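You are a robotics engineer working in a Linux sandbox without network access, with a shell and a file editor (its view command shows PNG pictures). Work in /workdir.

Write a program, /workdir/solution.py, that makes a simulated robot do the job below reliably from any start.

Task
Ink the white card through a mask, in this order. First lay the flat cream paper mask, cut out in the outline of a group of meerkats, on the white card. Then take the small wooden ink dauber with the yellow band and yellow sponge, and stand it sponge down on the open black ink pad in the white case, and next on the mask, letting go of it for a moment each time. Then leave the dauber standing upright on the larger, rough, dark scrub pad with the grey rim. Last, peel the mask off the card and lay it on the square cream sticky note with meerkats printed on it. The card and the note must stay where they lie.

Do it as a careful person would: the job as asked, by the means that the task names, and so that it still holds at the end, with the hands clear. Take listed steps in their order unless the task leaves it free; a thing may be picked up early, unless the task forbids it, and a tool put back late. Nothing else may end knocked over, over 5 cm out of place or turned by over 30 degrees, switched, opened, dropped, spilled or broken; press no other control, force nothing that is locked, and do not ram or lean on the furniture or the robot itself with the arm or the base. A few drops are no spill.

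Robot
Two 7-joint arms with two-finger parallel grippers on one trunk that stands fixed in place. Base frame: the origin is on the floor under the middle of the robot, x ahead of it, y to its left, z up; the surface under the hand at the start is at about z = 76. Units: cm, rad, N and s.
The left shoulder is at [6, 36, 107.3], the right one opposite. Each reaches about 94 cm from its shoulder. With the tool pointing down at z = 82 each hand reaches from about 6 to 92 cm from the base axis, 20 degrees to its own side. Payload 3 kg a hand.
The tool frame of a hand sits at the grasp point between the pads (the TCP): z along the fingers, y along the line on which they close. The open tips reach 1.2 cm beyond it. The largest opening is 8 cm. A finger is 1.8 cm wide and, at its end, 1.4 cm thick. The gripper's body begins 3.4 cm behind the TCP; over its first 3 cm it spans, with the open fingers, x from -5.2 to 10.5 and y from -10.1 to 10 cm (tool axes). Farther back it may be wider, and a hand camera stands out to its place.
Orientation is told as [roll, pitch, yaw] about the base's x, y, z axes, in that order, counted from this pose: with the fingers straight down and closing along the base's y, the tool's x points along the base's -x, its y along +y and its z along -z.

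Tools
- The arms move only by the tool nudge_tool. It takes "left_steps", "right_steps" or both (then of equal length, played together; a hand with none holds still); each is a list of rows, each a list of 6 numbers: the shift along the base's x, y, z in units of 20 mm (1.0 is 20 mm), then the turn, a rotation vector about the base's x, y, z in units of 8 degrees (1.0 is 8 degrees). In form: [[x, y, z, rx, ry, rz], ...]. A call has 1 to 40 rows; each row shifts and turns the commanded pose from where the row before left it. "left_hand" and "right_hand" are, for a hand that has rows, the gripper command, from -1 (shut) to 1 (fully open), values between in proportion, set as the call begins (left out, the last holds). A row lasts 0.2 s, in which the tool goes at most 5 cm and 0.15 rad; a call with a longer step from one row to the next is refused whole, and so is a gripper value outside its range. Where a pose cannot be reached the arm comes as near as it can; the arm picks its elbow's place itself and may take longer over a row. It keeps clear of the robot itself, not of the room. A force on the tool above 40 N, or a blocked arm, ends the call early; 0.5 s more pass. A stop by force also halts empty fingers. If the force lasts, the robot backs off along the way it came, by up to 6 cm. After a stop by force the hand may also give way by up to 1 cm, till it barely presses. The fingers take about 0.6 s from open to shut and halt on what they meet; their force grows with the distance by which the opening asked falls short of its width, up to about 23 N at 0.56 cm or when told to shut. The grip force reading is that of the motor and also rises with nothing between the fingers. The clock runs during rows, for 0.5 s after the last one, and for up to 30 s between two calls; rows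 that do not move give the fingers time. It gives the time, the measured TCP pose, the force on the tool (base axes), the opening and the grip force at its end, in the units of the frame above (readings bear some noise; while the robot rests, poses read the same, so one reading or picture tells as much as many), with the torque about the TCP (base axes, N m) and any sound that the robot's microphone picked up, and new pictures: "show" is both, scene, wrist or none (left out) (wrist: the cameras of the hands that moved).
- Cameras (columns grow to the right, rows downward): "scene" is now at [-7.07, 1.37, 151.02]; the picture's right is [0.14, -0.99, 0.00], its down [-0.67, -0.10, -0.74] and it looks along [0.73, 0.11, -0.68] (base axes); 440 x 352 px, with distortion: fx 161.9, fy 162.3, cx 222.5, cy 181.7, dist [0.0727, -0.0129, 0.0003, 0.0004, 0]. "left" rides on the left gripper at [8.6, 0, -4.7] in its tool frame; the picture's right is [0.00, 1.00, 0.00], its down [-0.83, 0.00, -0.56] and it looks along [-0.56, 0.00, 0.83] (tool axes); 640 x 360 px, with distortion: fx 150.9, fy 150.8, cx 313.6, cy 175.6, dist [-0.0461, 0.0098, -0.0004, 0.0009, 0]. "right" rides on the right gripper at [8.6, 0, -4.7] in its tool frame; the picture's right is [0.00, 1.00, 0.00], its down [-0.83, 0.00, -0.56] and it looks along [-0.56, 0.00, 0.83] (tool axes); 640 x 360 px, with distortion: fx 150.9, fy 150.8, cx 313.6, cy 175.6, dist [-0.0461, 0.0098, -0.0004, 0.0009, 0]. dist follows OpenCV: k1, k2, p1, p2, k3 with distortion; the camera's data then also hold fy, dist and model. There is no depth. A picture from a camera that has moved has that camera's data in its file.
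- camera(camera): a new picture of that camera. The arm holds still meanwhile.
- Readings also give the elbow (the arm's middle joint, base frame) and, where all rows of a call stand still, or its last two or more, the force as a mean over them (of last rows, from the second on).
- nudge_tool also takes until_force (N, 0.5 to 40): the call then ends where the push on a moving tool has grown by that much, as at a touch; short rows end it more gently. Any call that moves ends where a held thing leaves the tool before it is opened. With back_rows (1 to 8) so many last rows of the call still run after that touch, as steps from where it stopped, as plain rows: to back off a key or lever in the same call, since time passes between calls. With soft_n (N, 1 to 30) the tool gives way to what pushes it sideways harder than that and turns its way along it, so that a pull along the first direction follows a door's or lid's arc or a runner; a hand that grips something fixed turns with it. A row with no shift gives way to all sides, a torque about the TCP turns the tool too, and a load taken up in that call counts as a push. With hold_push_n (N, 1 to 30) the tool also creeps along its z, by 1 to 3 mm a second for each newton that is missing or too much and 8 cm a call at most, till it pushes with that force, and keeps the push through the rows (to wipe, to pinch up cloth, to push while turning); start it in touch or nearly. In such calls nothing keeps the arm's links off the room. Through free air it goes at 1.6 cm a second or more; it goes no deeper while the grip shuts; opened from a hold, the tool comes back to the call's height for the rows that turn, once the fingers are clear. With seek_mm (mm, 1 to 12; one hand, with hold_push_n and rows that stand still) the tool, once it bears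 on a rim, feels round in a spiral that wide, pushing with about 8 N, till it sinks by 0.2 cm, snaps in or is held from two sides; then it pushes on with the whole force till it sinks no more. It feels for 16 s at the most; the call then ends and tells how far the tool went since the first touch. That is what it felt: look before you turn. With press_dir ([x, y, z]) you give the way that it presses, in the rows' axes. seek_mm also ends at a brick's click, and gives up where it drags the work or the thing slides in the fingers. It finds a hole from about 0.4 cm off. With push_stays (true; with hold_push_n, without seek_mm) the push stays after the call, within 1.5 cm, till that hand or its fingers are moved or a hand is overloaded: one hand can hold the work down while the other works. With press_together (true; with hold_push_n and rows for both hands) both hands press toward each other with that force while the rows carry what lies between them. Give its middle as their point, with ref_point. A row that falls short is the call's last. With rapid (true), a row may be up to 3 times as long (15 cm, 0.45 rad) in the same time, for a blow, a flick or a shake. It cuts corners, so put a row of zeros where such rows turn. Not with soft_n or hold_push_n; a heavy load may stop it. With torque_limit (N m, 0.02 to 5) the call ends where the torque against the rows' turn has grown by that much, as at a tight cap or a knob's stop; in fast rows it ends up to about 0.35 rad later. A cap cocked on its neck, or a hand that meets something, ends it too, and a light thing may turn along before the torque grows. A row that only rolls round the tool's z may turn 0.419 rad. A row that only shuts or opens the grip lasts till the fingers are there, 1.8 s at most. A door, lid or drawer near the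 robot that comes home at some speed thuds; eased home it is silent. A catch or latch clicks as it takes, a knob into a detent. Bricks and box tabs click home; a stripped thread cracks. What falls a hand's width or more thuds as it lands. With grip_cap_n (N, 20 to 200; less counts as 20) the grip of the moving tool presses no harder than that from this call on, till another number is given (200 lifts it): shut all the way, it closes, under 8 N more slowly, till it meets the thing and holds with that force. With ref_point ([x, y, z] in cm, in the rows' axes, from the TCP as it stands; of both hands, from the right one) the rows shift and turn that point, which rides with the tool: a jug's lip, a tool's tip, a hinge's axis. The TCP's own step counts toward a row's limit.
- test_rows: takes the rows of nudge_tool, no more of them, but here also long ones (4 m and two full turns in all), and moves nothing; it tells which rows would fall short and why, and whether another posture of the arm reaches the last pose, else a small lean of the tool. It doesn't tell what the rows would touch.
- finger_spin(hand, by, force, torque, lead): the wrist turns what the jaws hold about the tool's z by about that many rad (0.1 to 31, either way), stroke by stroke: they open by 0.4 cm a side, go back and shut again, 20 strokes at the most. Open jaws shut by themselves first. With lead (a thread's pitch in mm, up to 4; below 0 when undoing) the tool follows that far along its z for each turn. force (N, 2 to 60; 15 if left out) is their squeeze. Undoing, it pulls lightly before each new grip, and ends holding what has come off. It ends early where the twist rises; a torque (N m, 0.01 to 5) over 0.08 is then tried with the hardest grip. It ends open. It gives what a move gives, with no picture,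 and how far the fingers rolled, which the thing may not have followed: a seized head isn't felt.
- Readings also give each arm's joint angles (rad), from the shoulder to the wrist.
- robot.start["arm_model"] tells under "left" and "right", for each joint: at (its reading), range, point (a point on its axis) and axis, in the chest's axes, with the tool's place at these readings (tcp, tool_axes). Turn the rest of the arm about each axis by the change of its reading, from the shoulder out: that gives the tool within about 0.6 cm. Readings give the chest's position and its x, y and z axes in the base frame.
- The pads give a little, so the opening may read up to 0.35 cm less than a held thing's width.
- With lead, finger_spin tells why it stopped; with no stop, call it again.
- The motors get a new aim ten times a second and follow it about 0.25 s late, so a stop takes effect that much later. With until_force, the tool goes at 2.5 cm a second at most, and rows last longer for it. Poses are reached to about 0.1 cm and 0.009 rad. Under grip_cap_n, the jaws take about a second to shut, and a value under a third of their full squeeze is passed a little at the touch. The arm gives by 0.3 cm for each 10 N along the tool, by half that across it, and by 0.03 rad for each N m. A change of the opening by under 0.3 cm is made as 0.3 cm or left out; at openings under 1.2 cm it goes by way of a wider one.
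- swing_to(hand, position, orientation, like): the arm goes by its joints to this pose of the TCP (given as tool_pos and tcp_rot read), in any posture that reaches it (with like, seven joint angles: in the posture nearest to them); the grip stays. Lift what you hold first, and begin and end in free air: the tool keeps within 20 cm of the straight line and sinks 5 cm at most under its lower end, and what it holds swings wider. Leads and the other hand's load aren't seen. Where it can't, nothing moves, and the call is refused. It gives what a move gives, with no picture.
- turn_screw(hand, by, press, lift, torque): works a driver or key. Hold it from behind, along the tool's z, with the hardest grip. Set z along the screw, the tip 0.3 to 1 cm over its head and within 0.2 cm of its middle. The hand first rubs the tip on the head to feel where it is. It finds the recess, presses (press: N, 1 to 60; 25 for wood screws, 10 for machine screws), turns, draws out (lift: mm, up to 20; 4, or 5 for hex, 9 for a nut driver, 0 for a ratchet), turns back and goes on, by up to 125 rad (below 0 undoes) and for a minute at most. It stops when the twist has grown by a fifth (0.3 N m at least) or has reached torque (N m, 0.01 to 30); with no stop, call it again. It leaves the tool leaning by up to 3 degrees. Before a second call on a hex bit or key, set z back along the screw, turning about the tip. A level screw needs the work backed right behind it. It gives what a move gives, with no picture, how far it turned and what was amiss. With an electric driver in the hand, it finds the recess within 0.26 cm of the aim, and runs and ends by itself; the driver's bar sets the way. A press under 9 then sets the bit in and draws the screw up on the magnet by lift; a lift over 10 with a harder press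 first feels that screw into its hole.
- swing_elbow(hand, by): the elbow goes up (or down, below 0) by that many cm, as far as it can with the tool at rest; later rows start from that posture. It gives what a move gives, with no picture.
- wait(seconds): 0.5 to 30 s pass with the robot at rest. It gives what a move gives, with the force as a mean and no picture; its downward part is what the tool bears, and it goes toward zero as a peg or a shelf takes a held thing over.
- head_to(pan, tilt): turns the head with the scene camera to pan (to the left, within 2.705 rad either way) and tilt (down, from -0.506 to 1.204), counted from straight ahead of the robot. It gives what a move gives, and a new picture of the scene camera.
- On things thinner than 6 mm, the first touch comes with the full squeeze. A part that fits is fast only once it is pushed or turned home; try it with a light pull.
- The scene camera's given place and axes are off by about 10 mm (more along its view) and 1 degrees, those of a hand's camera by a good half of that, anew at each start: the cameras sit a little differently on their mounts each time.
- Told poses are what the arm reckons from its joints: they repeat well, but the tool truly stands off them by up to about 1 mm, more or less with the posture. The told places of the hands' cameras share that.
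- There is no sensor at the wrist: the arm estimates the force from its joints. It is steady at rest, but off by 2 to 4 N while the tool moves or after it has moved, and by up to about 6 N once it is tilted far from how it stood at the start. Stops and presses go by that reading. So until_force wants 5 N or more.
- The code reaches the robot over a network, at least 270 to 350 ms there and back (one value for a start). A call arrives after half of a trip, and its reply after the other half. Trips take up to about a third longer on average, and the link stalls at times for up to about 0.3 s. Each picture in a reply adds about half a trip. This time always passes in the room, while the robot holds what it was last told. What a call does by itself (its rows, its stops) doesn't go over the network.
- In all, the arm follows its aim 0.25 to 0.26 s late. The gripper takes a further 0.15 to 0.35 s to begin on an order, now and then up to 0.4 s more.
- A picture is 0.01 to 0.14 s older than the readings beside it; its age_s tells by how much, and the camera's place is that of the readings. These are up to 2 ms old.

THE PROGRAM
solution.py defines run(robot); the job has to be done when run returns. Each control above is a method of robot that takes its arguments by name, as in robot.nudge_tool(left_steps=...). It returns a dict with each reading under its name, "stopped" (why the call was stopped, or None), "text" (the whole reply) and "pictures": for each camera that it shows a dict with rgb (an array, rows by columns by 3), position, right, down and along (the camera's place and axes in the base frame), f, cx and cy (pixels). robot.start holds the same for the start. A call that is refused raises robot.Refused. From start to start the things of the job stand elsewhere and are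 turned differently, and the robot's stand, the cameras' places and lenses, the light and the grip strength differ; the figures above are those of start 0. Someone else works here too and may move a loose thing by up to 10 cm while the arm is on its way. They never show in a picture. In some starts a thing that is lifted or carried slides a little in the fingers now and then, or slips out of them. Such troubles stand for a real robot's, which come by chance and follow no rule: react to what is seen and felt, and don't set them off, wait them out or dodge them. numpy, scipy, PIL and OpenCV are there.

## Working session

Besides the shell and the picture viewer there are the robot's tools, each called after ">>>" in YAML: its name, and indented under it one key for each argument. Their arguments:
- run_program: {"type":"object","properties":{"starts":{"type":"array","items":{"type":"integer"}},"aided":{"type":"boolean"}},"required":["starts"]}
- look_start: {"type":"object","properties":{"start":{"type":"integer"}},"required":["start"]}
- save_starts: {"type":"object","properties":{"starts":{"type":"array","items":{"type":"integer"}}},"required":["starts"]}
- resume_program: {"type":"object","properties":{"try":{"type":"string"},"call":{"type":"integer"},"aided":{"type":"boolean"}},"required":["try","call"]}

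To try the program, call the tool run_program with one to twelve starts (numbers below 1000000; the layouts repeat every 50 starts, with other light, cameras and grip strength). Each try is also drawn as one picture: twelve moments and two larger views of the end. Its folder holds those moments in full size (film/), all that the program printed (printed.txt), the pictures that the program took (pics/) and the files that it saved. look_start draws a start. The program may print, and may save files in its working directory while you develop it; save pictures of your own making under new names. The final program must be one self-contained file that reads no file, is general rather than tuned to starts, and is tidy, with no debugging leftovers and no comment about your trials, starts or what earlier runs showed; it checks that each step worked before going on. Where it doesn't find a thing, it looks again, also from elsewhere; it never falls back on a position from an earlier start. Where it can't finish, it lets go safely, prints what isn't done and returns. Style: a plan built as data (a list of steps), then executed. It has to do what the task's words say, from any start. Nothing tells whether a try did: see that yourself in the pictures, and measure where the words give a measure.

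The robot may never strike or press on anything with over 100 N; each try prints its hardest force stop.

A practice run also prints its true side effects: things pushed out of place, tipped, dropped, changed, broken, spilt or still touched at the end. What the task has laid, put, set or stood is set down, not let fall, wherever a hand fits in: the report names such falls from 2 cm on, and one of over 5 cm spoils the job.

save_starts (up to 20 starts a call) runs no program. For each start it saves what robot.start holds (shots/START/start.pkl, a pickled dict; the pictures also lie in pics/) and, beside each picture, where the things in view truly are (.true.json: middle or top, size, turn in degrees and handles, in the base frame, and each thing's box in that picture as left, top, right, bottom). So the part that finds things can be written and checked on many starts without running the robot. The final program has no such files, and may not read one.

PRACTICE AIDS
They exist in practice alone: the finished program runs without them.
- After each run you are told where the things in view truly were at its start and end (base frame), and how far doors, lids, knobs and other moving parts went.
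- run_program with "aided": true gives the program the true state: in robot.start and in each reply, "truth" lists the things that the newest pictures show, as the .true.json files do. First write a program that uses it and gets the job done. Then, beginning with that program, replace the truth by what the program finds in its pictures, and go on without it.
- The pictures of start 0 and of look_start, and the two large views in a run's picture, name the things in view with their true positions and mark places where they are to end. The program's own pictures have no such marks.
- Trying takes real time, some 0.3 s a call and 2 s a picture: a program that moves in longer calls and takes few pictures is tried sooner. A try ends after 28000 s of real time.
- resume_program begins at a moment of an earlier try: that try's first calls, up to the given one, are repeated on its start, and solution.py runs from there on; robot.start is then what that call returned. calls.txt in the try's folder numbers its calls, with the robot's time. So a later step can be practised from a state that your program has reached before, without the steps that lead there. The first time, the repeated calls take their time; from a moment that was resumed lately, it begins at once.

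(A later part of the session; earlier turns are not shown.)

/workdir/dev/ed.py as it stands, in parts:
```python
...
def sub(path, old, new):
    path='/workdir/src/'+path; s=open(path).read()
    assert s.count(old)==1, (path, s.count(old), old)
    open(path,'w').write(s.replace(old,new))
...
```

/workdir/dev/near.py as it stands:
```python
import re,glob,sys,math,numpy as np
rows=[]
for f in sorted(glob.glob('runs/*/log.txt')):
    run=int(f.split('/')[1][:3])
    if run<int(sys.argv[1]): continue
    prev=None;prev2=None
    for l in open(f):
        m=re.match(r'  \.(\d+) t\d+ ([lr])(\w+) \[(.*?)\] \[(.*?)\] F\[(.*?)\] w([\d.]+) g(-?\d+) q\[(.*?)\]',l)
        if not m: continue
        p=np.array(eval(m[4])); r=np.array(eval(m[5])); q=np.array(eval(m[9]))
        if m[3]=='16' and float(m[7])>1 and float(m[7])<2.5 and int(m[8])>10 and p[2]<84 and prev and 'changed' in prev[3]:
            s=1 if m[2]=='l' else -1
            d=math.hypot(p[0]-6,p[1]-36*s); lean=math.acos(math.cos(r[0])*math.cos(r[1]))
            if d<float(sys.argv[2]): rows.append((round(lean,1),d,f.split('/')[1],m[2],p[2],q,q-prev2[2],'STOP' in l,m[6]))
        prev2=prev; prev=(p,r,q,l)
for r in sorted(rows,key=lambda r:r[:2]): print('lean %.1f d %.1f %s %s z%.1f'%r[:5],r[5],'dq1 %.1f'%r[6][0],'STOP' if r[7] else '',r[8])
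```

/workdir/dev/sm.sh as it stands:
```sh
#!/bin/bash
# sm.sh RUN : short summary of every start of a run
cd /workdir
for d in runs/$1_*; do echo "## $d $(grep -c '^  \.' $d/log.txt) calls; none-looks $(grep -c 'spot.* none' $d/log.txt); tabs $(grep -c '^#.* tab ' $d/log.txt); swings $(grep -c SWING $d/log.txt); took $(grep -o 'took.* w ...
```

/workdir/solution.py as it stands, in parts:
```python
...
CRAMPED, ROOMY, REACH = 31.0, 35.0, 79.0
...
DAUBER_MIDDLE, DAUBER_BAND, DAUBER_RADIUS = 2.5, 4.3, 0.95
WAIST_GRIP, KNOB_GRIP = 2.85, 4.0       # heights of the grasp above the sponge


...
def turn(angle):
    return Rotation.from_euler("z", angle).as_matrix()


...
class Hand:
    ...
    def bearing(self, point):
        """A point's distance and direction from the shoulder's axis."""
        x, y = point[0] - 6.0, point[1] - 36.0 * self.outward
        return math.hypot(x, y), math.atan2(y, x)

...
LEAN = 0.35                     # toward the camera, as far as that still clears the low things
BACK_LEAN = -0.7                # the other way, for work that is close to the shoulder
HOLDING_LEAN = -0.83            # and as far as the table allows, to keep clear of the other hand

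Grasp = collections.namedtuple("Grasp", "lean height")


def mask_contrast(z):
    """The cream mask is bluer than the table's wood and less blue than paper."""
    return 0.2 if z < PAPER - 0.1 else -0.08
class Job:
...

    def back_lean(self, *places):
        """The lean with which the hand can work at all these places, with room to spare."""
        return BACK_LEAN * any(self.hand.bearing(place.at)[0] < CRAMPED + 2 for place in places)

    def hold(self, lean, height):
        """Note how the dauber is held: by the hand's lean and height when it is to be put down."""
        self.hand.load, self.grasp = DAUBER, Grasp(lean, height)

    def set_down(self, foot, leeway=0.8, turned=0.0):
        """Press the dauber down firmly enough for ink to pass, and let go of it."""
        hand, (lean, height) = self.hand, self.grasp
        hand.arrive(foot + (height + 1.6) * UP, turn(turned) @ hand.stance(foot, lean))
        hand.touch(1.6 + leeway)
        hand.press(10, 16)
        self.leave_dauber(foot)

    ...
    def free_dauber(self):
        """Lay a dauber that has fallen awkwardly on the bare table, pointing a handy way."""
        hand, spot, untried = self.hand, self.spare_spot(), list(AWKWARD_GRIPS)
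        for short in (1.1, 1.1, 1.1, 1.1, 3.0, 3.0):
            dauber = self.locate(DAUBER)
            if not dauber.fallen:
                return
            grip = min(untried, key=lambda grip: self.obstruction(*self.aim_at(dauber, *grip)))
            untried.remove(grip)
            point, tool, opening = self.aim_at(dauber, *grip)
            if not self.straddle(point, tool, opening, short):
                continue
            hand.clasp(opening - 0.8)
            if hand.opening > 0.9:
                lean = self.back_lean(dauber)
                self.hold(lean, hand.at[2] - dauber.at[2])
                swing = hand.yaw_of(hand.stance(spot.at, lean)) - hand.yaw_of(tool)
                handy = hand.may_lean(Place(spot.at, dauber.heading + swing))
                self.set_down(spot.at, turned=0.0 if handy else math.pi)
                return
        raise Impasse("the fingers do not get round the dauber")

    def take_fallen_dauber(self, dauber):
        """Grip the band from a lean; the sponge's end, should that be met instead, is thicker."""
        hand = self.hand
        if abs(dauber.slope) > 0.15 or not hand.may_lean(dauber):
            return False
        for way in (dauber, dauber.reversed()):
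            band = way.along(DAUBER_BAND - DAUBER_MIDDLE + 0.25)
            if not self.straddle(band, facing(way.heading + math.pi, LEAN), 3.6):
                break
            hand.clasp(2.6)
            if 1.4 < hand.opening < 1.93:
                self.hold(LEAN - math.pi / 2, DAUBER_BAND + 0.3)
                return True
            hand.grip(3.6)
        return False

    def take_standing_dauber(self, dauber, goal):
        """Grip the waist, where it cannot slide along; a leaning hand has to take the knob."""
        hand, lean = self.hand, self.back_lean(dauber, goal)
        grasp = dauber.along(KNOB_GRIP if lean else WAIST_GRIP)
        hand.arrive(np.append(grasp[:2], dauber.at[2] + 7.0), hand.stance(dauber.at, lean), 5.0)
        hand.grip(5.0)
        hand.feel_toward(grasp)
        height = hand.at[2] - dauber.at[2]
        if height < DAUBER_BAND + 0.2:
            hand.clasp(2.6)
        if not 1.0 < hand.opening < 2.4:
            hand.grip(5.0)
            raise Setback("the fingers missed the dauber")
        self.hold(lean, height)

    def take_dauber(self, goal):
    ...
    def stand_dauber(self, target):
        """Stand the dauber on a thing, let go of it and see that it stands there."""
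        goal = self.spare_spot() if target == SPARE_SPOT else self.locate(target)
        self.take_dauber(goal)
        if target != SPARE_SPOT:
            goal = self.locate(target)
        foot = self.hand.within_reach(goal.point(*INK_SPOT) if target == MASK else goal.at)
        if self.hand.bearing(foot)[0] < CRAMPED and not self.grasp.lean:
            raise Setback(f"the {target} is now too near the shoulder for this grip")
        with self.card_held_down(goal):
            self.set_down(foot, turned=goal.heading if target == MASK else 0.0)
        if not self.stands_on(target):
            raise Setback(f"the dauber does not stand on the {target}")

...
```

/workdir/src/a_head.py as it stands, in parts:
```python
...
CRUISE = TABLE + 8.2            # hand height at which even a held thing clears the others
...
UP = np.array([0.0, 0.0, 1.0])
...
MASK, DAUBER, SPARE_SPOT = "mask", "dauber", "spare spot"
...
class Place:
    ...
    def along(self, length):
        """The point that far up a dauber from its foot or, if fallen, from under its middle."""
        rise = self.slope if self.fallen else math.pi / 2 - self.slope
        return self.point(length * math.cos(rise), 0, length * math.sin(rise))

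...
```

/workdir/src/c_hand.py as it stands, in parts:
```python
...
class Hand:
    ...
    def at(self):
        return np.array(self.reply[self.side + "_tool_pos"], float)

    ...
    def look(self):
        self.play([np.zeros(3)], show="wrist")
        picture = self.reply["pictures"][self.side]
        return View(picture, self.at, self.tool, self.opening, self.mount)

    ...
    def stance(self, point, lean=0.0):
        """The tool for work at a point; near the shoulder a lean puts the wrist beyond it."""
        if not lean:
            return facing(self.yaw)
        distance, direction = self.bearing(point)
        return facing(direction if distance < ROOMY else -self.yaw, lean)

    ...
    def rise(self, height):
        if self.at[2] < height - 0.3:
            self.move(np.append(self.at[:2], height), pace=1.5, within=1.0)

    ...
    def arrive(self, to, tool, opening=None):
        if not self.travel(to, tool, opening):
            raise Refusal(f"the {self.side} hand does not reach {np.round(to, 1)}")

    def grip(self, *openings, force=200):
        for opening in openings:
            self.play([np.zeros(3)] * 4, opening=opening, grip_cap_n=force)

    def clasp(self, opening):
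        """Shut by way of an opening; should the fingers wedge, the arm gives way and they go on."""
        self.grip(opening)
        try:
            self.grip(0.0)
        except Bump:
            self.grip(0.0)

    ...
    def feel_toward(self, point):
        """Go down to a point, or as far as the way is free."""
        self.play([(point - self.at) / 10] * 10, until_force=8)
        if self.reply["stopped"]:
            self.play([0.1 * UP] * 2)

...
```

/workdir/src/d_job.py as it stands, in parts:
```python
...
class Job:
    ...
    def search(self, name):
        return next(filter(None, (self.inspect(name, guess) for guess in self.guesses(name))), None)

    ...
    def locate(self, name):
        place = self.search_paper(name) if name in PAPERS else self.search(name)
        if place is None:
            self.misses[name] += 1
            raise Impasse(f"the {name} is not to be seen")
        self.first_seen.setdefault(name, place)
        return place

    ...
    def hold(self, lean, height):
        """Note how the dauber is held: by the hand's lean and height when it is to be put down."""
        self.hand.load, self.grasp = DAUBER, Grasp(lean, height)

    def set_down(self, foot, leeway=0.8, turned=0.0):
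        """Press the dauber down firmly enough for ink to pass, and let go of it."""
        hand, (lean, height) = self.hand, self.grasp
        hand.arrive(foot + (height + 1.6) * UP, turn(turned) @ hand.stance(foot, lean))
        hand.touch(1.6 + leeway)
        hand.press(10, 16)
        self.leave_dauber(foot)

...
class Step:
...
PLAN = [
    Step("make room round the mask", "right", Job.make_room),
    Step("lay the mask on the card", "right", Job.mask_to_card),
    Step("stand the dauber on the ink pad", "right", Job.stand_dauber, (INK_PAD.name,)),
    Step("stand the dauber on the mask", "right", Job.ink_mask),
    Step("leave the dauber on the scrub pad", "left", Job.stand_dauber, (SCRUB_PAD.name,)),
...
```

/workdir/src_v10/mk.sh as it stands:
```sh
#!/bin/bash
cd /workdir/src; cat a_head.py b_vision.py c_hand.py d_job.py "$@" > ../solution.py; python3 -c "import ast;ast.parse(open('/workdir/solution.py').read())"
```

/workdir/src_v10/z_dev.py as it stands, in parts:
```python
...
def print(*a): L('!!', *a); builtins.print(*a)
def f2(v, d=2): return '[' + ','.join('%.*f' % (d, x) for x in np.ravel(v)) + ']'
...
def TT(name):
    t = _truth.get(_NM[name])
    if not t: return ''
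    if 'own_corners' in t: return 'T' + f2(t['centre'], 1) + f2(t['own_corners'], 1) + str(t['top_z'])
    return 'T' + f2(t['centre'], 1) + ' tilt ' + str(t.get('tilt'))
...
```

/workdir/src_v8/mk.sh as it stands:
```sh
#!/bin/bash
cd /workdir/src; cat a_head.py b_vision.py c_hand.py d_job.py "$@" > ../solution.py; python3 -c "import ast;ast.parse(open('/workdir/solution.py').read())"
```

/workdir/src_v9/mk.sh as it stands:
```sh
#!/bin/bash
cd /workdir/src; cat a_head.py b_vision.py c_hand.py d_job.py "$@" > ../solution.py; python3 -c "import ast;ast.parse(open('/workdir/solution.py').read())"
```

```bash
cd /workdir; dev/sm.sh 110; python3 dev/chk.py 110; sed -n '/stand the dauber on the ink pad/,/stand the dauber on the mask/p' runs/110_start95/log.txt | cut -c1-150 | head -40
```

```text
## runs/110_start90 256 calls; none-looks 2; tabs 1; swings 0; took w0.06 w0.11 ; blot 0.52
## runs/110_start91 256 calls; none-looks 3; tabs 1; swings 0; took w0.06 w0.12 ; blot 0.53
## runs/110_start92 287 calls; none-looks 5; tabs 1; swings 0; took w0.07 w0.10 ; blot 0.66
## runs/110_start93 294 calls; none-looks 5; tabs 2; swings 0; took w0.08 w0.11 ; blot 0.63
## runs/110_start94 302 calls; none-looks 6; tabs 1; swings 0; took w0.07 w0.13 ; blot 0.60
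## runs/110_start95 303 calls; none-looks 2; tabs 2; swings 0; took w0.08 w0.08 ; blot 0.64
!! stand the dauber on the ink pad: the dauber slipped out of the fingers
## runs/110_start96 303 calls; none-looks 22; tabs 1; swings 0; took w0.10 w0.05 ; blot 0.55
## runs/110_start97 334 calls; none-looks 11; tabs 2; swings 0; took w0.11 w0.09 ; blot 0.73
## runs/110_start98 274 calls; none-looks 2; tabs 2; swings 0; took w0.11 w0.13 ; blot 0.69
## runs/110_start99 274 calls; none-looks 3; tabs 1; swings 0; took w0.08 w0.03 ; blot 0.46
90 mask/card [-1.  -2.6] edge 0.5 | daub/mask [-0.4 -0.1] t0 | card 0.3/0 note 0.1/1 | mask/note [-0.8 -0.2] edge 0.1 | scrub 0.1 t0 | side 6@149
91 mask/card [-0.8 -2.5] edge 0.5 | daub/mask [-0.3 -0.4] t0 | card 0.3/0 note 0.1/1 | mask/note [-0.4  0. ] edge 0.4 | scrub 0.2 t0 | side 4@177
92 mask/card [-0.9 -2.2] edge 0.8 | daub/mask [-0.4 -0.7] t0 | card 0.2/0 note 0.1/1 | mask/note [-0.7  0.1] edge 0.4 | scrub 0.1 t0 | side 6@27
93 mask/card [-0.7 -2.4] edge 0.6 | daub/mask [-0.3 -0.1] t0 | card 0.2/0 note 0.1/1 | mask/note [-0.4 -0.3] edge 0.1 | scrub 0.2 t0 | side 7@210
94 mask/card [-0.8 -2.4] edge 0.5 | daub/mask [-0.3 -0. ] t0 | card 0.2/0 note 0.1/1 | mask/note [-0.5 -0.1] edge 0.3 | scrub 0.1 t0 | side 6@250
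95 mask/card [ 0.1 -2.4] edge 0.5 | daub/mask [-0.1  0.1] t0 | card 0.1/-0 note 0.1/1 | mask/note [-0.2  0. ] edge 0.4 | scrub 0.1 t0 | side 4@292
96 mask/card [-0.9 -2.4] edge 0.5 | daub/mask [-0.4 -0.3] t0 | card 0.2/0 note 0.1/1 | mask/note [-0.8 -0.1] edge 0.3 | scrub 0.2 t0 | side 4@202
97 mask/card [-0.4 -2.5] edge 0.5 | daub/mask [-0.3 -0.2] t0 | card 0.1/0 note 0.1/1 | mask/note [-0.2 -0.1] edge 0.3 | scrub 0.1 t0 | side 3@274
98 mask/card [-0.5 -2.5] edge 0.3 | daub/mask [-0.2  0. ] t0 | card 0.2/-0 note 0.1/1 | mask/note [-0.2 -0.1] edge 0.3 | scrub 0.1 t0 | side 4@209
99 mask/card [-0.9 -2.4] edge 0.6 | daub/mask [-0.2 -0.1] t0 | card 0.2/0 note 0.1/1 | mask/note [-0.7 -0.2] edge 0.2 | scrub 0.3 t0 | side 4@238
== 95 stand the dauber on the ink pad
  .96 t196 r3 [61.01,1.17,87.16] [-0.004,0.002,1.566] F[-1,2,-0] w3.00 g0 q[0.6,0.6,0.0,1.8,-0.0,0.8,-0.9] e[26,-23,129]  
  .97 t200 r13 [62.00,-15.94,100.03] [0.004,-0.002,0.002] F[-2,1,-0] w3.00 g0 q[0.6,0.2,-0.2,2.0,0.1,0.9,0.3] e[19,-30,136]  
  .98 t201 r1 [62.00,-15.94,100.01] [0.004,0.000,0.005] F[-2,1,0] w3.00 g0 q[0.6,0.2,-0.2,2.0,0.1,0.9,0.3] e[19,-30,136]  
#98 spot ink pad [74.53,-21.47,78.60] 5.0 s0.73 T[74.3,-21.2,77.7]
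  .99 t206 r13 [74.55,-18.43,86.18] [-0.002,0.004,1.567] F[-1,3,-1] w3.00 g0 q[0.3,0.7,-0.0,1.5,0.0,0.9,-1.3] e[32,-29,125]  
  .100 t208 r1 [74.54,-18.42,86.17] [-0.002,0.004,1.567] F[1,3,-1] w3.00 g0 q[0.3,0.7,-0.0,1.5,0.0,0.9,-1.3] e[32,-29,125]  
#100 spot ink pad [74.71,-21.25,78.60] 6.0 s0.71 T[74.3,-21.2,77.7]
  .101 t211 r9 [40.27,-29.18,84.40] [-0.004,-0.007,1.576] F[-0,2,-2] w3.00 g0 q[0.2,-0.0,-0.0,2.9,0.0,0.3,-1.4] e[13,-35,139]  
  .102 t212 r2 [36.45,-29.90,84.56] [-0.002,0.003,1.567] F[-1,1,-1] w3.00 g0 q[0.2,-0.1,-0.0,3.0,-0.0,0.3,-1.3] e[9,-35,140]  
  .103 t213 r1 [36.49,-29.89,84.56] [0.000,0.003,1.567] F[-1,1,-0] w3.00 g0 q[0.2,-0.1,-0.0,3.0,-0.0,0.3,-1.3] e[9,-35,140]  
#103 spot dauber [35.05,-30.23,76.00] 0.0 s0.96 T[35.0,-30.1,78.5] tilt 0
  .104 t216 r2 [40.29,-29.10,84.53] [0.004,0.004,1.567] F[-1,1,-2] w5.00 g0 q[0.2,-0.1,-0.0,2.9,-0.0,0.3,-1.4] e[12,-35,139]  
  .105 t219 r12 [40.32,-29.22,84.23] [-0.007,0.698,0.192] F[1,1,-2] w5.00 g0 q[0.2,0.3,-0.0,2.4,0.0,1.2,-0.0] e[22,-33,136]  
  .106 t220 r2 [34.99,-30.31,84.15] [0.007,0.698,0.204] F[-1,3,-2] w5.00 g0 q[0.2,0.1,-0.0,2.6,0.0,1.1,-0.0] e[19,-33,137]  
  .107 t221 r2 [35.09,-30.24,82.93] [0.007,0.700,0.195] F[-2,2,-2] w5.00 g0 q[0.2,0.2,-0.0,2.6,0.0,1.1,-0.0] e[20,-33,137]  
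  .108 t223 r4 [35.09,-30.25,82.95] [0.007,0.700,0.195] F[-2,2,-2] w5.00 g0 q[0.2,0.2,-0.0,2.6,0.0,1.1,-0.0] e[20,-33,137]  
  .109 t226 r10 [35.03,-30.25,79.92] [0.007,0.700,0.195] F[-1,0,-2] w5.00 g0 q[0.2,0.3,-0.0,2.6,0.0,1.0,-0.0] e[22,-33,135]  
  .110 t228 r4 [35.04,-30.24,79.94] [-0.004,0.700,0.187] F[-0,1,-2] w2.60 g0 q[0.2,0.3,-0.0,2.6,0.0,1.0,-0.0] e[22,-33,135]  
  .111 t230 r4 [35.04,-30.24,79.94] [-0.004,0.700,0.187] F[-0,0,-2] w1.76 g43 q[0.2,0.3,-0.0,2.6,0.0,1.0,-0.0] e[22,-33,135]  
#111 gripped w1.76
  .112 t232 r3 [35.11,-30.25,84.25] [-0.005,0.698,0.187] F[-2,1,-1] w0.00 g33 q[0.2,0.1,-0.0,2.6,0.0,1.1,0.0] e[19,-33,137] STOP stopped in row 3 (rig
!! stand the dauber on the ink pad: the dauber slipped out of the fingers
  .113 t233 r2 [35.09,-30.24,87.23] [-0.005,0.698,0.187] F[-1,2,-1] w0.00 g33 q[0.2,0.1,-0.0,2.6,0.0,1.2,0.0] e[16,-34,138]  
  .114 t234 r2 [40.38,-29.14,87.17] [-0.004,0.702,0.187] F[-1,0,-0] w0.00 g33 q[0.2,0.2,-0.0,2.4,0.0,1.3,0.0] e[20,-33,137]  
  .115 t238 r12 [74.74,-18.32,86.10] [-0.003,0.000,1.576] F[-2,2,-0] w0.00 g34 q[0.1,0.8,0.2,1.5,-0.2,0.9,-1.2] e[33,-32,125]  
  .116 t239 r1 [74.70,-18.32,86.10] [-0.005,-0.002,1.573] F[-3,2,-1] w0.00 g33 q[0.1,0.7,0.2,1.5,-0.2,0.9,-1.2] e[33,-32,125]  
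#116 spot ink pad [74.71,-21.25,78.60] 7.0 s0.69 T[74.3,-21.2,77.7]
  .117 t243 r10 [40.36,-29.12,84.54] [0.005,0.002,1.573] F[-2,1,-2] w0.00 g34 q[-0.1,-0.1,0.3,2.9,0.0,0.3,-1.4] e[12,-34,139]  
  .118 t244 r2 [36.38,-30.02,84.48] [-0.005,-0.002,1.564] F[-1,0,-1] w0.00 g33 q[-0.0,-0.2,0.3,3.0,0.1,0.3,-1.5] e[9,-34,140]  
  .119 t245 r1 [36.40,-30.02,84.48] [-0.003,0.000,1.564] F[-1,0,-1] w0.00 g33 q[-0.0,-0.1,0.3,3.0,0.1,0.3,-1.5] e[9,-34,140]  
#119 spot dauber [36.37,-34.02,76.00] 289.0 s0.96 FALLEN T[36.3,-33.9,77.0] tilt 92
  .120 t247 r2 [40.36,-29.23,84.50] [-0.002,0.001,1.564] F[-0,1,-3] w0.00 g34 q[-0.1,-0.1,0.3,2.9,0.0,0.3,-1.4] e[12,-34,139]  
  .121 t249 r2 [40.85,-33.76,84.50] [-0.002,-0.010,1.576] F[-0,1,-2] w0.00 g33 q[-0.1,-0.1,0.2,2.9,0.1,0.3,-1.6] e[13,-35,139]  
  .122 t250 r2 [36.98,-34.00,84.48] [0.000,0.007,1.567] F[1,2,-2] w0.00 g33 q[-0.1,-0.1,0.2,3.0,0.1,0.3,-1.6] e[10,-35,140]  
  .123 t251 r1 [37.00,-33.99,84.50] [0.002,0.007,1.567] F[0,2,-1] w0.00 g33 q[-0.1,-0.1,0.2,3.0,0.1,0.3,-1.6] e[10,-35,140]  
#123 spot dauber [36.42,-33.98,76.00] 289.0 s0.96 FALLEN T[36.3,-33.9,77.0] tilt 92
  .124 t254 r2 [40.83,-33.72,84.45] [0.002,0.007,1.567] F[-1,2,-1] w3.60 g0 q[-0.1,-0.1,0.2,2.9,0.0,0.3,-1.5] e[13,-35,139]  
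  .125 t255 r4 [40.96,-35.90,84.31] [-0.004,-0.353,1.909] F[-3,0,-2] w3.60 g0 q[-0.1,0.0,0.1,2.8,0.6,0.6,-2.5] e[14,-37,139]  
  .126 t257 r2 [37.09,-35.90,84.21] [0.003,-0.351,1.897] F[0,-1,-1] w3.60 g0 q[-0.1,-0.1,0.1,2.9,0.6,0.6,-2.5] e[12,-36,139]  
```

```bash
cd /workdir; python3 - <<'EOF'
import re,glob,collections
C=collections.Counter(); S=collections.defaultdict(list)
for f in sorted(glob.glob('runs/*/log.txt')):
    run=int(f.split('/')[1][:3])
    if run<92 or run in(95,106): continue
    L=open(f).read().split('\n'); seq=[]
    for i,l in enumerate(L):
        m=re.match(r'#(\d+) gripped w([\d.]+)',l)
        if not m: continue
        r=re.search(r'\] \[(.*?)\] F',L[i-1]); 
        import math; rr=eval(r[1]) if r else (0,0,0); lean=round(math.acos(math.cos(rr[0])*math.cos(rr[1])),1)
        slip=0
        for k,x in enumerate(L[i+1:]):
            if 'dauber slipped' in x: slip=k; break
            if x.startswith('==') or 'gripped' in x: break
        C[lean,bool(slip)]+=1; seq.append('%.1f%s'%(lean,'S%d'%slip if slip else ''))
    if any('S' in s for s in seq): print(f.split('/')[1],seq)
print(sorted(C.items()))
EOF
```

```text
099_start126 ['0.7', '0.0', '0.7S2', '0.4S1', '0.4']
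103_start131 ['0.0', '0.0', '0.0', '0.7S10', '0.3S4', '0.3']
103_start133 ['0.0', '0.0', '0.0', '0.7S3', '0.4']
105_start126 ['0.7', '0.0', '0.7S10', '0.3S10', '0.3S3', '0.4S2', '0.4']
110_start95 ['0.7S1', '0.3', '0.0', '0.0']
[((0.0, False), 215), ((0.3, False), 2), ((0.3, True), 3), ((0.4, False), 3), ((0.4, True), 2), ((0.7, False), 28), ((0.7, True), 5)]
```

```bash
cd /workdir/src; cat > y_lean.py <<'EOF'

def _lean_test(job):
    hand = job.hand
    for lean, h in ((-0.2, 2.85), (-0.3, 2.85), (-0.3, 2.7), (-0.4, 2.85), (-0.4, 2.7), (-0.4, 2.55), (-0.5, 2.75), (-0.5, 2.6), (-0.7, 2.7), (-0.7, 2.55)):
        d = job.locate(DAUBER)
        if d.fallen: L('@@ fallen'); return
        grasp = d.along(h)
        hand.arrive(np.append(grasp[:2], d.at[2] + 7.0), hand.stance(d.at, lean), 5.0)
        hand.grip(5.0); hand.feel_toward(grasp)
        height = hand.at[2] - d.at[2]
        hand.clasp(2.6); w0 = hand.opening; f0 = hand.reply['right_contact_force']
        job.hold(lean, height)
        hand.rise(CRUISE); hand.look()
        t = _truth['yellow ink dauber']
        L('@@ lean %.1f h %.2f w %.2f->%.2f' % (lean, height, w0, hand.opening), f2(f0, 0), 'held', f2(np.array(t['centre']) - hand.at + (height - 2.5) * UP), 'tilt', t.get('tilt'))
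        job.set_down(d.at)
        d2 = job.locate(DAUBER)
        L('@@    after', f2(d2.at - d.at), TT('dauber'))
PLAN[:] = [Step('go', 'right', _lean_test, patience=1)]
EOF
./mk.sh z_dev.py y_lean.py
```

```text
(no output)
```

>>> run_program:
  starts: [99]
  aided: true

```text
start 99: the program ran to its end; ended at 540 s after 285 calls; force stops 2, the hardest at 40 N; side effects: none; picture: runs/111_start99/film.png
truly, at the start (base frame, cm): flat meerkat mask middle [41.4, 0.0, 76.0], its own corners [[40.0, 3.4, 76.0], [40.0, -3.4, 76.0], [43.9, -1.2, 76.0], [44.1, -0.1, 76.0]], 100% lying open; white stamped card middle [55.9, 5.6, 76.3], its own corners [[50.8, 11.9, 76.3], [50.8, -0.8, 76.3], [61.0, -0.8, 76.3], [61.0, 11.9, 76.3]], 100% lying open; yellow ink dauber middle [34.3, -32.0, 78.5], turned -32.0 degrees; black ink pad middle [69.3, -16.2, 77.7], turned -84.0 degrees; stamp scrub pad middle [56.1, 25.6, 76.7], turned -177.0 degrees; stamped sticky note middle [53.8, -9.3, 76.5], its own corners [[50.0, -5.5, 76.3], [50.0, -13.1, 76.3], [57.6, -13.0, 76.8], [57.5, -5.4, 76.8]], 100% lying open; meerkat stamp middle [69.1, 9.4, 78.3], turned -87.0 degrees; large acrylic block middle [69.8, 8.9, 77.1], turned -86.0 degrees; grid paper pad middle [61.7, -2.1, 76.1], turned -90.0 degrees; lid of the red ink pad middle [64.7, -45.0, 77.7], turned to -0.0 degrees (shut 0.0, open 170.0); red ink pad middle [65.0, -45.0, 76.7], turned -90.0 degrees; ink pad lid middle [69.3, -16.2, 76.7], turned -84.0 degrees; cream card middle [51.5, -46.0, 76.0], its own corners [[47.5, -41.0, 76.0], [48.1, -51.4, 76.0], [55.5, -51.0, 76.0], [54.9, -40.6, 76.0]], 100% lying open; wooden sun stamp middle [82.5, -42.0, 77.2], turned -86.0 degrees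; small acrylic block middle [87.0, 20.0, 76.8], turned -95.0 degrees; blue cap middle [71.0, 43.0, 77.6], turned -90.0 degrees
truly, at the end (base frame, cm): flat meerkat mask middle [41.4, 0.0, 76.0], its own corners [[40.0, 3.4, 76.0], [40.0, -3.4, 76.0], [43.9, -1.2, 76.0], [44.1, -0.1, 76.0]], 100% lying open; white stamped card middle [55.9, 5.6, 76.3], its own corners [[50.8, 11.9, 76.3], [50.8, -0.8, 76.3], [61.0, -0.8, 76.3], [61.0, 11.9, 76.3]], 100% lying open; yellow ink dauber middle [33.3, -32.8, 78.5], turned -32.0 degrees; black ink pad middle [69.3, -16.2, 77.7], turned -84.0 degrees; stamp scrub pad middle [56.1, 25.6, 76.7], turned -177.0 degrees; stamped sticky note middle [53.8, -9.3, 76.5], its own corners [[50.0, -5.5, 76.3], [50.0, -13.1, 76.3], [57.6, -13.0, 76.8], [57.5, -5.4, 76.8]], 100% lying open; cream card middle [51.5, -46.0, 76.0], its own corners [[47.5, -41.0, 76.0], [48.1, -51.4, 76.0], [55.5, -51.0, 76.0], [54.9, -40.6, 76.0]], 100% lying open; lid of the red ink pad middle [64.7, -45.0, 77.7], turned to -0.0 degrees (shut 0.0, open 170.0); red ink pad middle [65.0, -45.0, 76.7], turned -90.0 degrees; blue card middle [51.0, -60.0, 76.0], its own corners [[47.7, -54.5, 76.0], [46.9, -65.0, 76.0], [54.3, -65.5, 76.0], [55.1, -55.0, 76.0]], 100% lying open; disc magnet middle [51.3, 63.6, 77.4], turned -90.0 degrees; disc magnet middle [54.0, 63.6, 77.4], turned -90.0 degrees; blue cap middle [71.0, 43.0, 77.6], turned -90.0 degrees; red cap middle [69.0, 50.0, 77.6], turned -90.0 degrees; blue ink cube middle [71.0, 43.0, 76.8], turned -90.0 degrees; red ink cube middle [69.0, 50.0, 76.8], turned -90.0 degrees
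truly, parts that move: lid of the red ink pad turns from 0 (shut) to 170 (open) degrees: -0 at the start, -0 to -0 on the way, -0 at the end; lid of the blue ink pad turns from 0 (shut) to 170 (open) degrees: -0 at the start, -0 to -0 on the way, -0 at the end
```

```bash
cd /workdir; grep -E "^@@|^!!" runs/111_start99/log.txt | cut -c1-150; grep -B2 "passed its" runs/111_start99/log.txt | cut -c1-140; python3 dev/near.py 111 41
```

```text
@@ lean -0.2 h 2.89 w 1.35->1.35 [0,2,-1] held [0.03,0.05,0.03] tilt 2
@@    after [0.11,0.01,0.00] T[34.4,-32.0,78.5] tilt 0
@@ lean -0.3 h 2.83 w 1.35->1.35 [-1,1,1] held [-0.10,-0.02,0.01] tilt 0
@@    after [-0.01,-0.02,0.00] T[34.4,-32.1,78.5] tilt 0
@@ lean -0.3 h 2.67 w 1.33->1.33 [1,-2,2] held [-0.13,0.02,-0.07] tilt 1
@@    after [-0.05,-0.08,0.00] T[34.3,-32.2,78.5] tilt 0
@@ lean -0.4 h 2.88 w 1.43->1.40 [0,1,0] held [-0.09,0.01,-0.02] tilt 1
@@    after [-0.02,-0.03,0.00] T[34.3,-32.2,78.5] tilt 0
@@ lean -0.4 h 2.63 w 1.38->1.38 [-0,-1,6] held [-0.23,-0.07,-0.19] tilt 1
@@    after [-0.28,-0.09,0.00] T[34.1,-32.3,78.5] tilt 0
@@ lean -0.4 h 2.55 w 1.33->1.33 [-0,0,6] held [-0.36,-0.06,-0.18] tilt 0
@@    after [-0.27,-0.07,0.00] T[33.8,-32.4,78.5] tilt 0
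@@ lean -0.5 h 2.76 w 1.43->1.43 [0,1,4] held [-0.07,0.01,-0.12] tilt 1
@@    after [-0.05,-0.09,0.00] T[33.7,-32.5,78.5] tilt 0
@@ lean -0.5 h 2.57 w 1.38->1.38 [1,1,6] held [-0.37,-0.05,-0.16] tilt 0
@@    after [-0.41,-0.13,0.00] T[33.3,-32.6,78.5] tilt 0
@@ lean -0.7 h 2.70 w 1.48->1.48 [0,2,6] held [0.07,0.01,-0.16] tilt 0
@@    after [0.03,-0.06,0.00] T[33.3,-32.7,78.5] tilt 0
@@ lean -0.7 h 2.53 w 1.92->1.92 [-0,0,-0] held [-0.04,-0.02,0.03] tilt 0
@@    after [0.01,-0.05,0.00] T[33.3,-32.8,78.5] tilt 0
  .191 t362 r22 [33.83,-32.46,78.87] [0.002,0.501,0.131] F[-1,1,0] w1.43 g43 q[0.1,0.2,0.0,2.7,-0.0,0.7,-0.0] e[20,-34,137] STOP stopped in 
  .192 t366 r16 [33.86,-32.45,78.87] [0.000,0.501,0.131] F[-3,0,11] w1.43 g43 q[0.1,0.2,0.0,2.7,-0.0,0.7,-0.0] e[20,-34,137]  
  .193 t367 r2 [33.85,-32.45,78.88] [0.002,0.501,0.131] F[0,1,-1] w1.43 g43 q[0.1,0.2,0.0,2.7,-0.0,0.7,-0.0] e[20,-34,137] STOP stopped in r
--
  .210 t397 r10 [33.84,-32.55,78.57] [0.004,0.499,0.122] F[0,0,1] w5.02 g0 q[0.1,0.2,0.0,2.7,0.0,0.7,0.0] e[20,-34,137]  
  .211 t399 r4 [33.83,-32.54,78.58] [0.004,0.499,0.122] F[0,0,1] w2.63 g0 q[0.1,0.2,0.0,2.7,0.0,0.7,0.0] e[20,-34,137]  
  .212 t400 r4 [33.96,-32.55,78.79] [0.004,0.495,0.122] F[1,1,5] w1.38 g43 q[0.1,0.2,0.0,2.7,0.0,0.7,0.0] e[20,-34,137] STOP stopped in row 
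lean 0.2 d 28.7 111_start99 r z78.8 [ 0.3  0.1 -0.1  2.9  0.   0.3 -0. ] dq1 0.0  -1,1,9
lean 0.3 d 28.8 111_start99 r z78.8 [ 0.3  0.1 -0.1  2.9  0.   0.5 -0. ] dq1 0.0  -2,-0,9
lean 0.3 d 28.8 111_start99 r z78.7 [ 0.2  0.1 -0.1  2.9  0.   0.5 -0. ] dq1 0.0  -2,-1,10
lean 0.4 d 28.5 111_start99 r z78.7 [ 0.1  0.2 -0.   2.8 -0.   0.6  0. ] dq1 0.0  -2,-1,9
lean 0.4 d 28.6 111_start99 r z78.8 [ 0.2  0.2 -0.   2.8  0.   0.6 -0. ] dq1 0.0  -2,-0,11
lean 0.4 d 28.7 111_start99 r z78.9 [ 0.2  0.1 -0.   2.8  0.   0.6 -0. ] dq1 0.0  -0,-0,7
lean 0.5 d 28.0 111_start99 r z78.8 [ 0.1  0.2  0.   2.7 -0.   0.7  0. ] dq1 0.0  1,-1,10
lean 0.5 d 28.1 111_start99 r z78.9 [ 0.1  0.2  0.   2.7 -0.   0.7 -0. ] dq1 0.0  -3,0,11
lean 0.7 d 27.6 111_start99 r z78.9 [ 0.1  0.3  0.   2.6 -0.   1.  -0. ] dq1 0.0  -1,-2,11
lean 0.7 d 27.6 111_start99 r z78.5 [ 0.1  0.3  0.   2.6 -0.   0.9  0. ] dq1 0.0  1,-0,8
```

```bash
cd /workdir; python3 - <<'EOF'
exec(open('/workdir/dev/ed.py').read())
sub(a,'''WAIST_GRIP, KNOB_GRIP = 2.85, 4.0       # heights of the grasp above the sponge
''','')
sub(d,'''keep clear of the other hand

Grasp = collections.namedtuple("Grasp", "lean height")
''','''keep clear of the other hand

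# A grip on the dauber: the hand's lean and its height above the sponge when the dauber stands,
# and how near the shoulder the arm can work with it. The waist holds more surely than the knob.
Grasp = collections.namedtuple("Grasp", "lean height nearest", defaults=[0.0])
STANDING_GRIPS = (Grasp(0.0, 2.85, CRAMPED), Grasp(-0.4, 2.9, 22.0), Grasp(BACK_LEAN, 4.0))
''')
sub(d,'''    def back_lean(self, *places):
        """The lean with which the hand can work at all these places, with room to spare."""
        return BACK_LEAN * any(self.hand.bearing(place.at)[0] < CRAMPED + 2 for place in places)

    def hold(self, lean, height):
        """Note how the dauber is held: by the hand's lean and height when it is to be put down."""
        self.hand.load, self.grasp = DAUBER, Grasp(lean, height)
''','''    def room_at(self, place):
        """A place's distance from the shoulder, less a margin."""
        return self.hand.bearing(place.at)[0] - 2.0

    def back_lean(self, dauber):
        """The lean with which the hand can get at a fallen dauber."""
        return BACK_LEAN if self.room_at(dauber) < CRAMPED else 0.0

    def hold(self, grasp):
        self.hand.load, self.grasp = DAUBER, grasp
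''')
sub(d,'''        hand, (lean, height) = self.hand, self.grasp
        hand.arrive(foot + (height + 1.6) * UP, turn(turned) @ hand.stance(foot, lean))
''','''        hand, grasp = self.hand, self.grasp
        hand.arrive(foot + (grasp.height + 1.6) * UP, turn(turned) @ hand.stance(foot, grasp.lean))
''')
sub(d,"self.hold(lean, hand.at[2] - dauber.at[2])","self.hold(Grasp(lean, hand.at[2] - dauber.at[2]))")
sub(d,"self.hold(LEAN - math.pi / 2, DAUBER_BAND + 0.3)","self.hold(Grasp(LEAN - math.pi / 2, DAUBER_BAND + 0.3))")
sub(d,'''        """Grip the waist, where it cannot slide along; a leaning hand has to take the knob."""
        hand, lean = self.hand, self.back_lean(dauber, goal)
        grasp = dauber.along(KNOB_GRIP if lean else WAIST_GRIP)
        hand.arrive(np.append(grasp[:2], dauber.at[2] + 7.0), hand.stance(dauber.at, lean), 5.0)
        hand.grip(5.0)
        hand.feel_toward(grasp)
''','''        """Use the most upright grip for which the arm has room, both here and at the goal."""
        hand, room = self.hand, max(min(self.room_at(dauber), self.room_at(goal)), 0.0)
        grasp = next(grasp for grasp in STANDING_GRIPS if grasp.nearest <= room)
        point, tool = dauber.along(grasp.height), hand.stance(dauber.at, grasp.lean)
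        hand.arrive(np.append(point[:2], dauber.at[2] + 7.0), tool, 5.0)
        hand.grip(5.0)
        hand.feel_toward(point)
''')
sub(d,"        self.hold(lean, height)\n","        self.hold(grasp._replace(height=height))\n")
sub(d,"if self.hand.bearing(foot)[0] < CRAMPED and not self.grasp.lean:","if self.hand.bearing(foot)[0] < self.grasp.nearest:")
sub(d,'''max(min(self.room_at(dauber), self.room_at(goal)), 0.0)''','''min(self.room_at(dauber), self.room_at(goal))''')
sub(d,'''defaults=[0.0])''','''defaults=[-math.inf])''')
EOF
cd src; ./mk.sh; awk 'length>100' ../solution.py; grep -n "WAIST\|KNOB\|back_lean\|\.hold(" ../solution.py; ./mk.sh z_dev.py
```

```text
784:    def back_lean(self, dauber):
819:        hand, lean = self.hand, self.back_lean(dauber)
847:                lean = self.back_lean(dauber)
848:                self.hold(Grasp(lean, hand.at[2] - dauber.at[2]))
866:                self.hold(Grasp(LEAN - math.pi / 2, DAUBER_BAND + 0.3))
885:        self.hold(grasp._replace(height=height))
```

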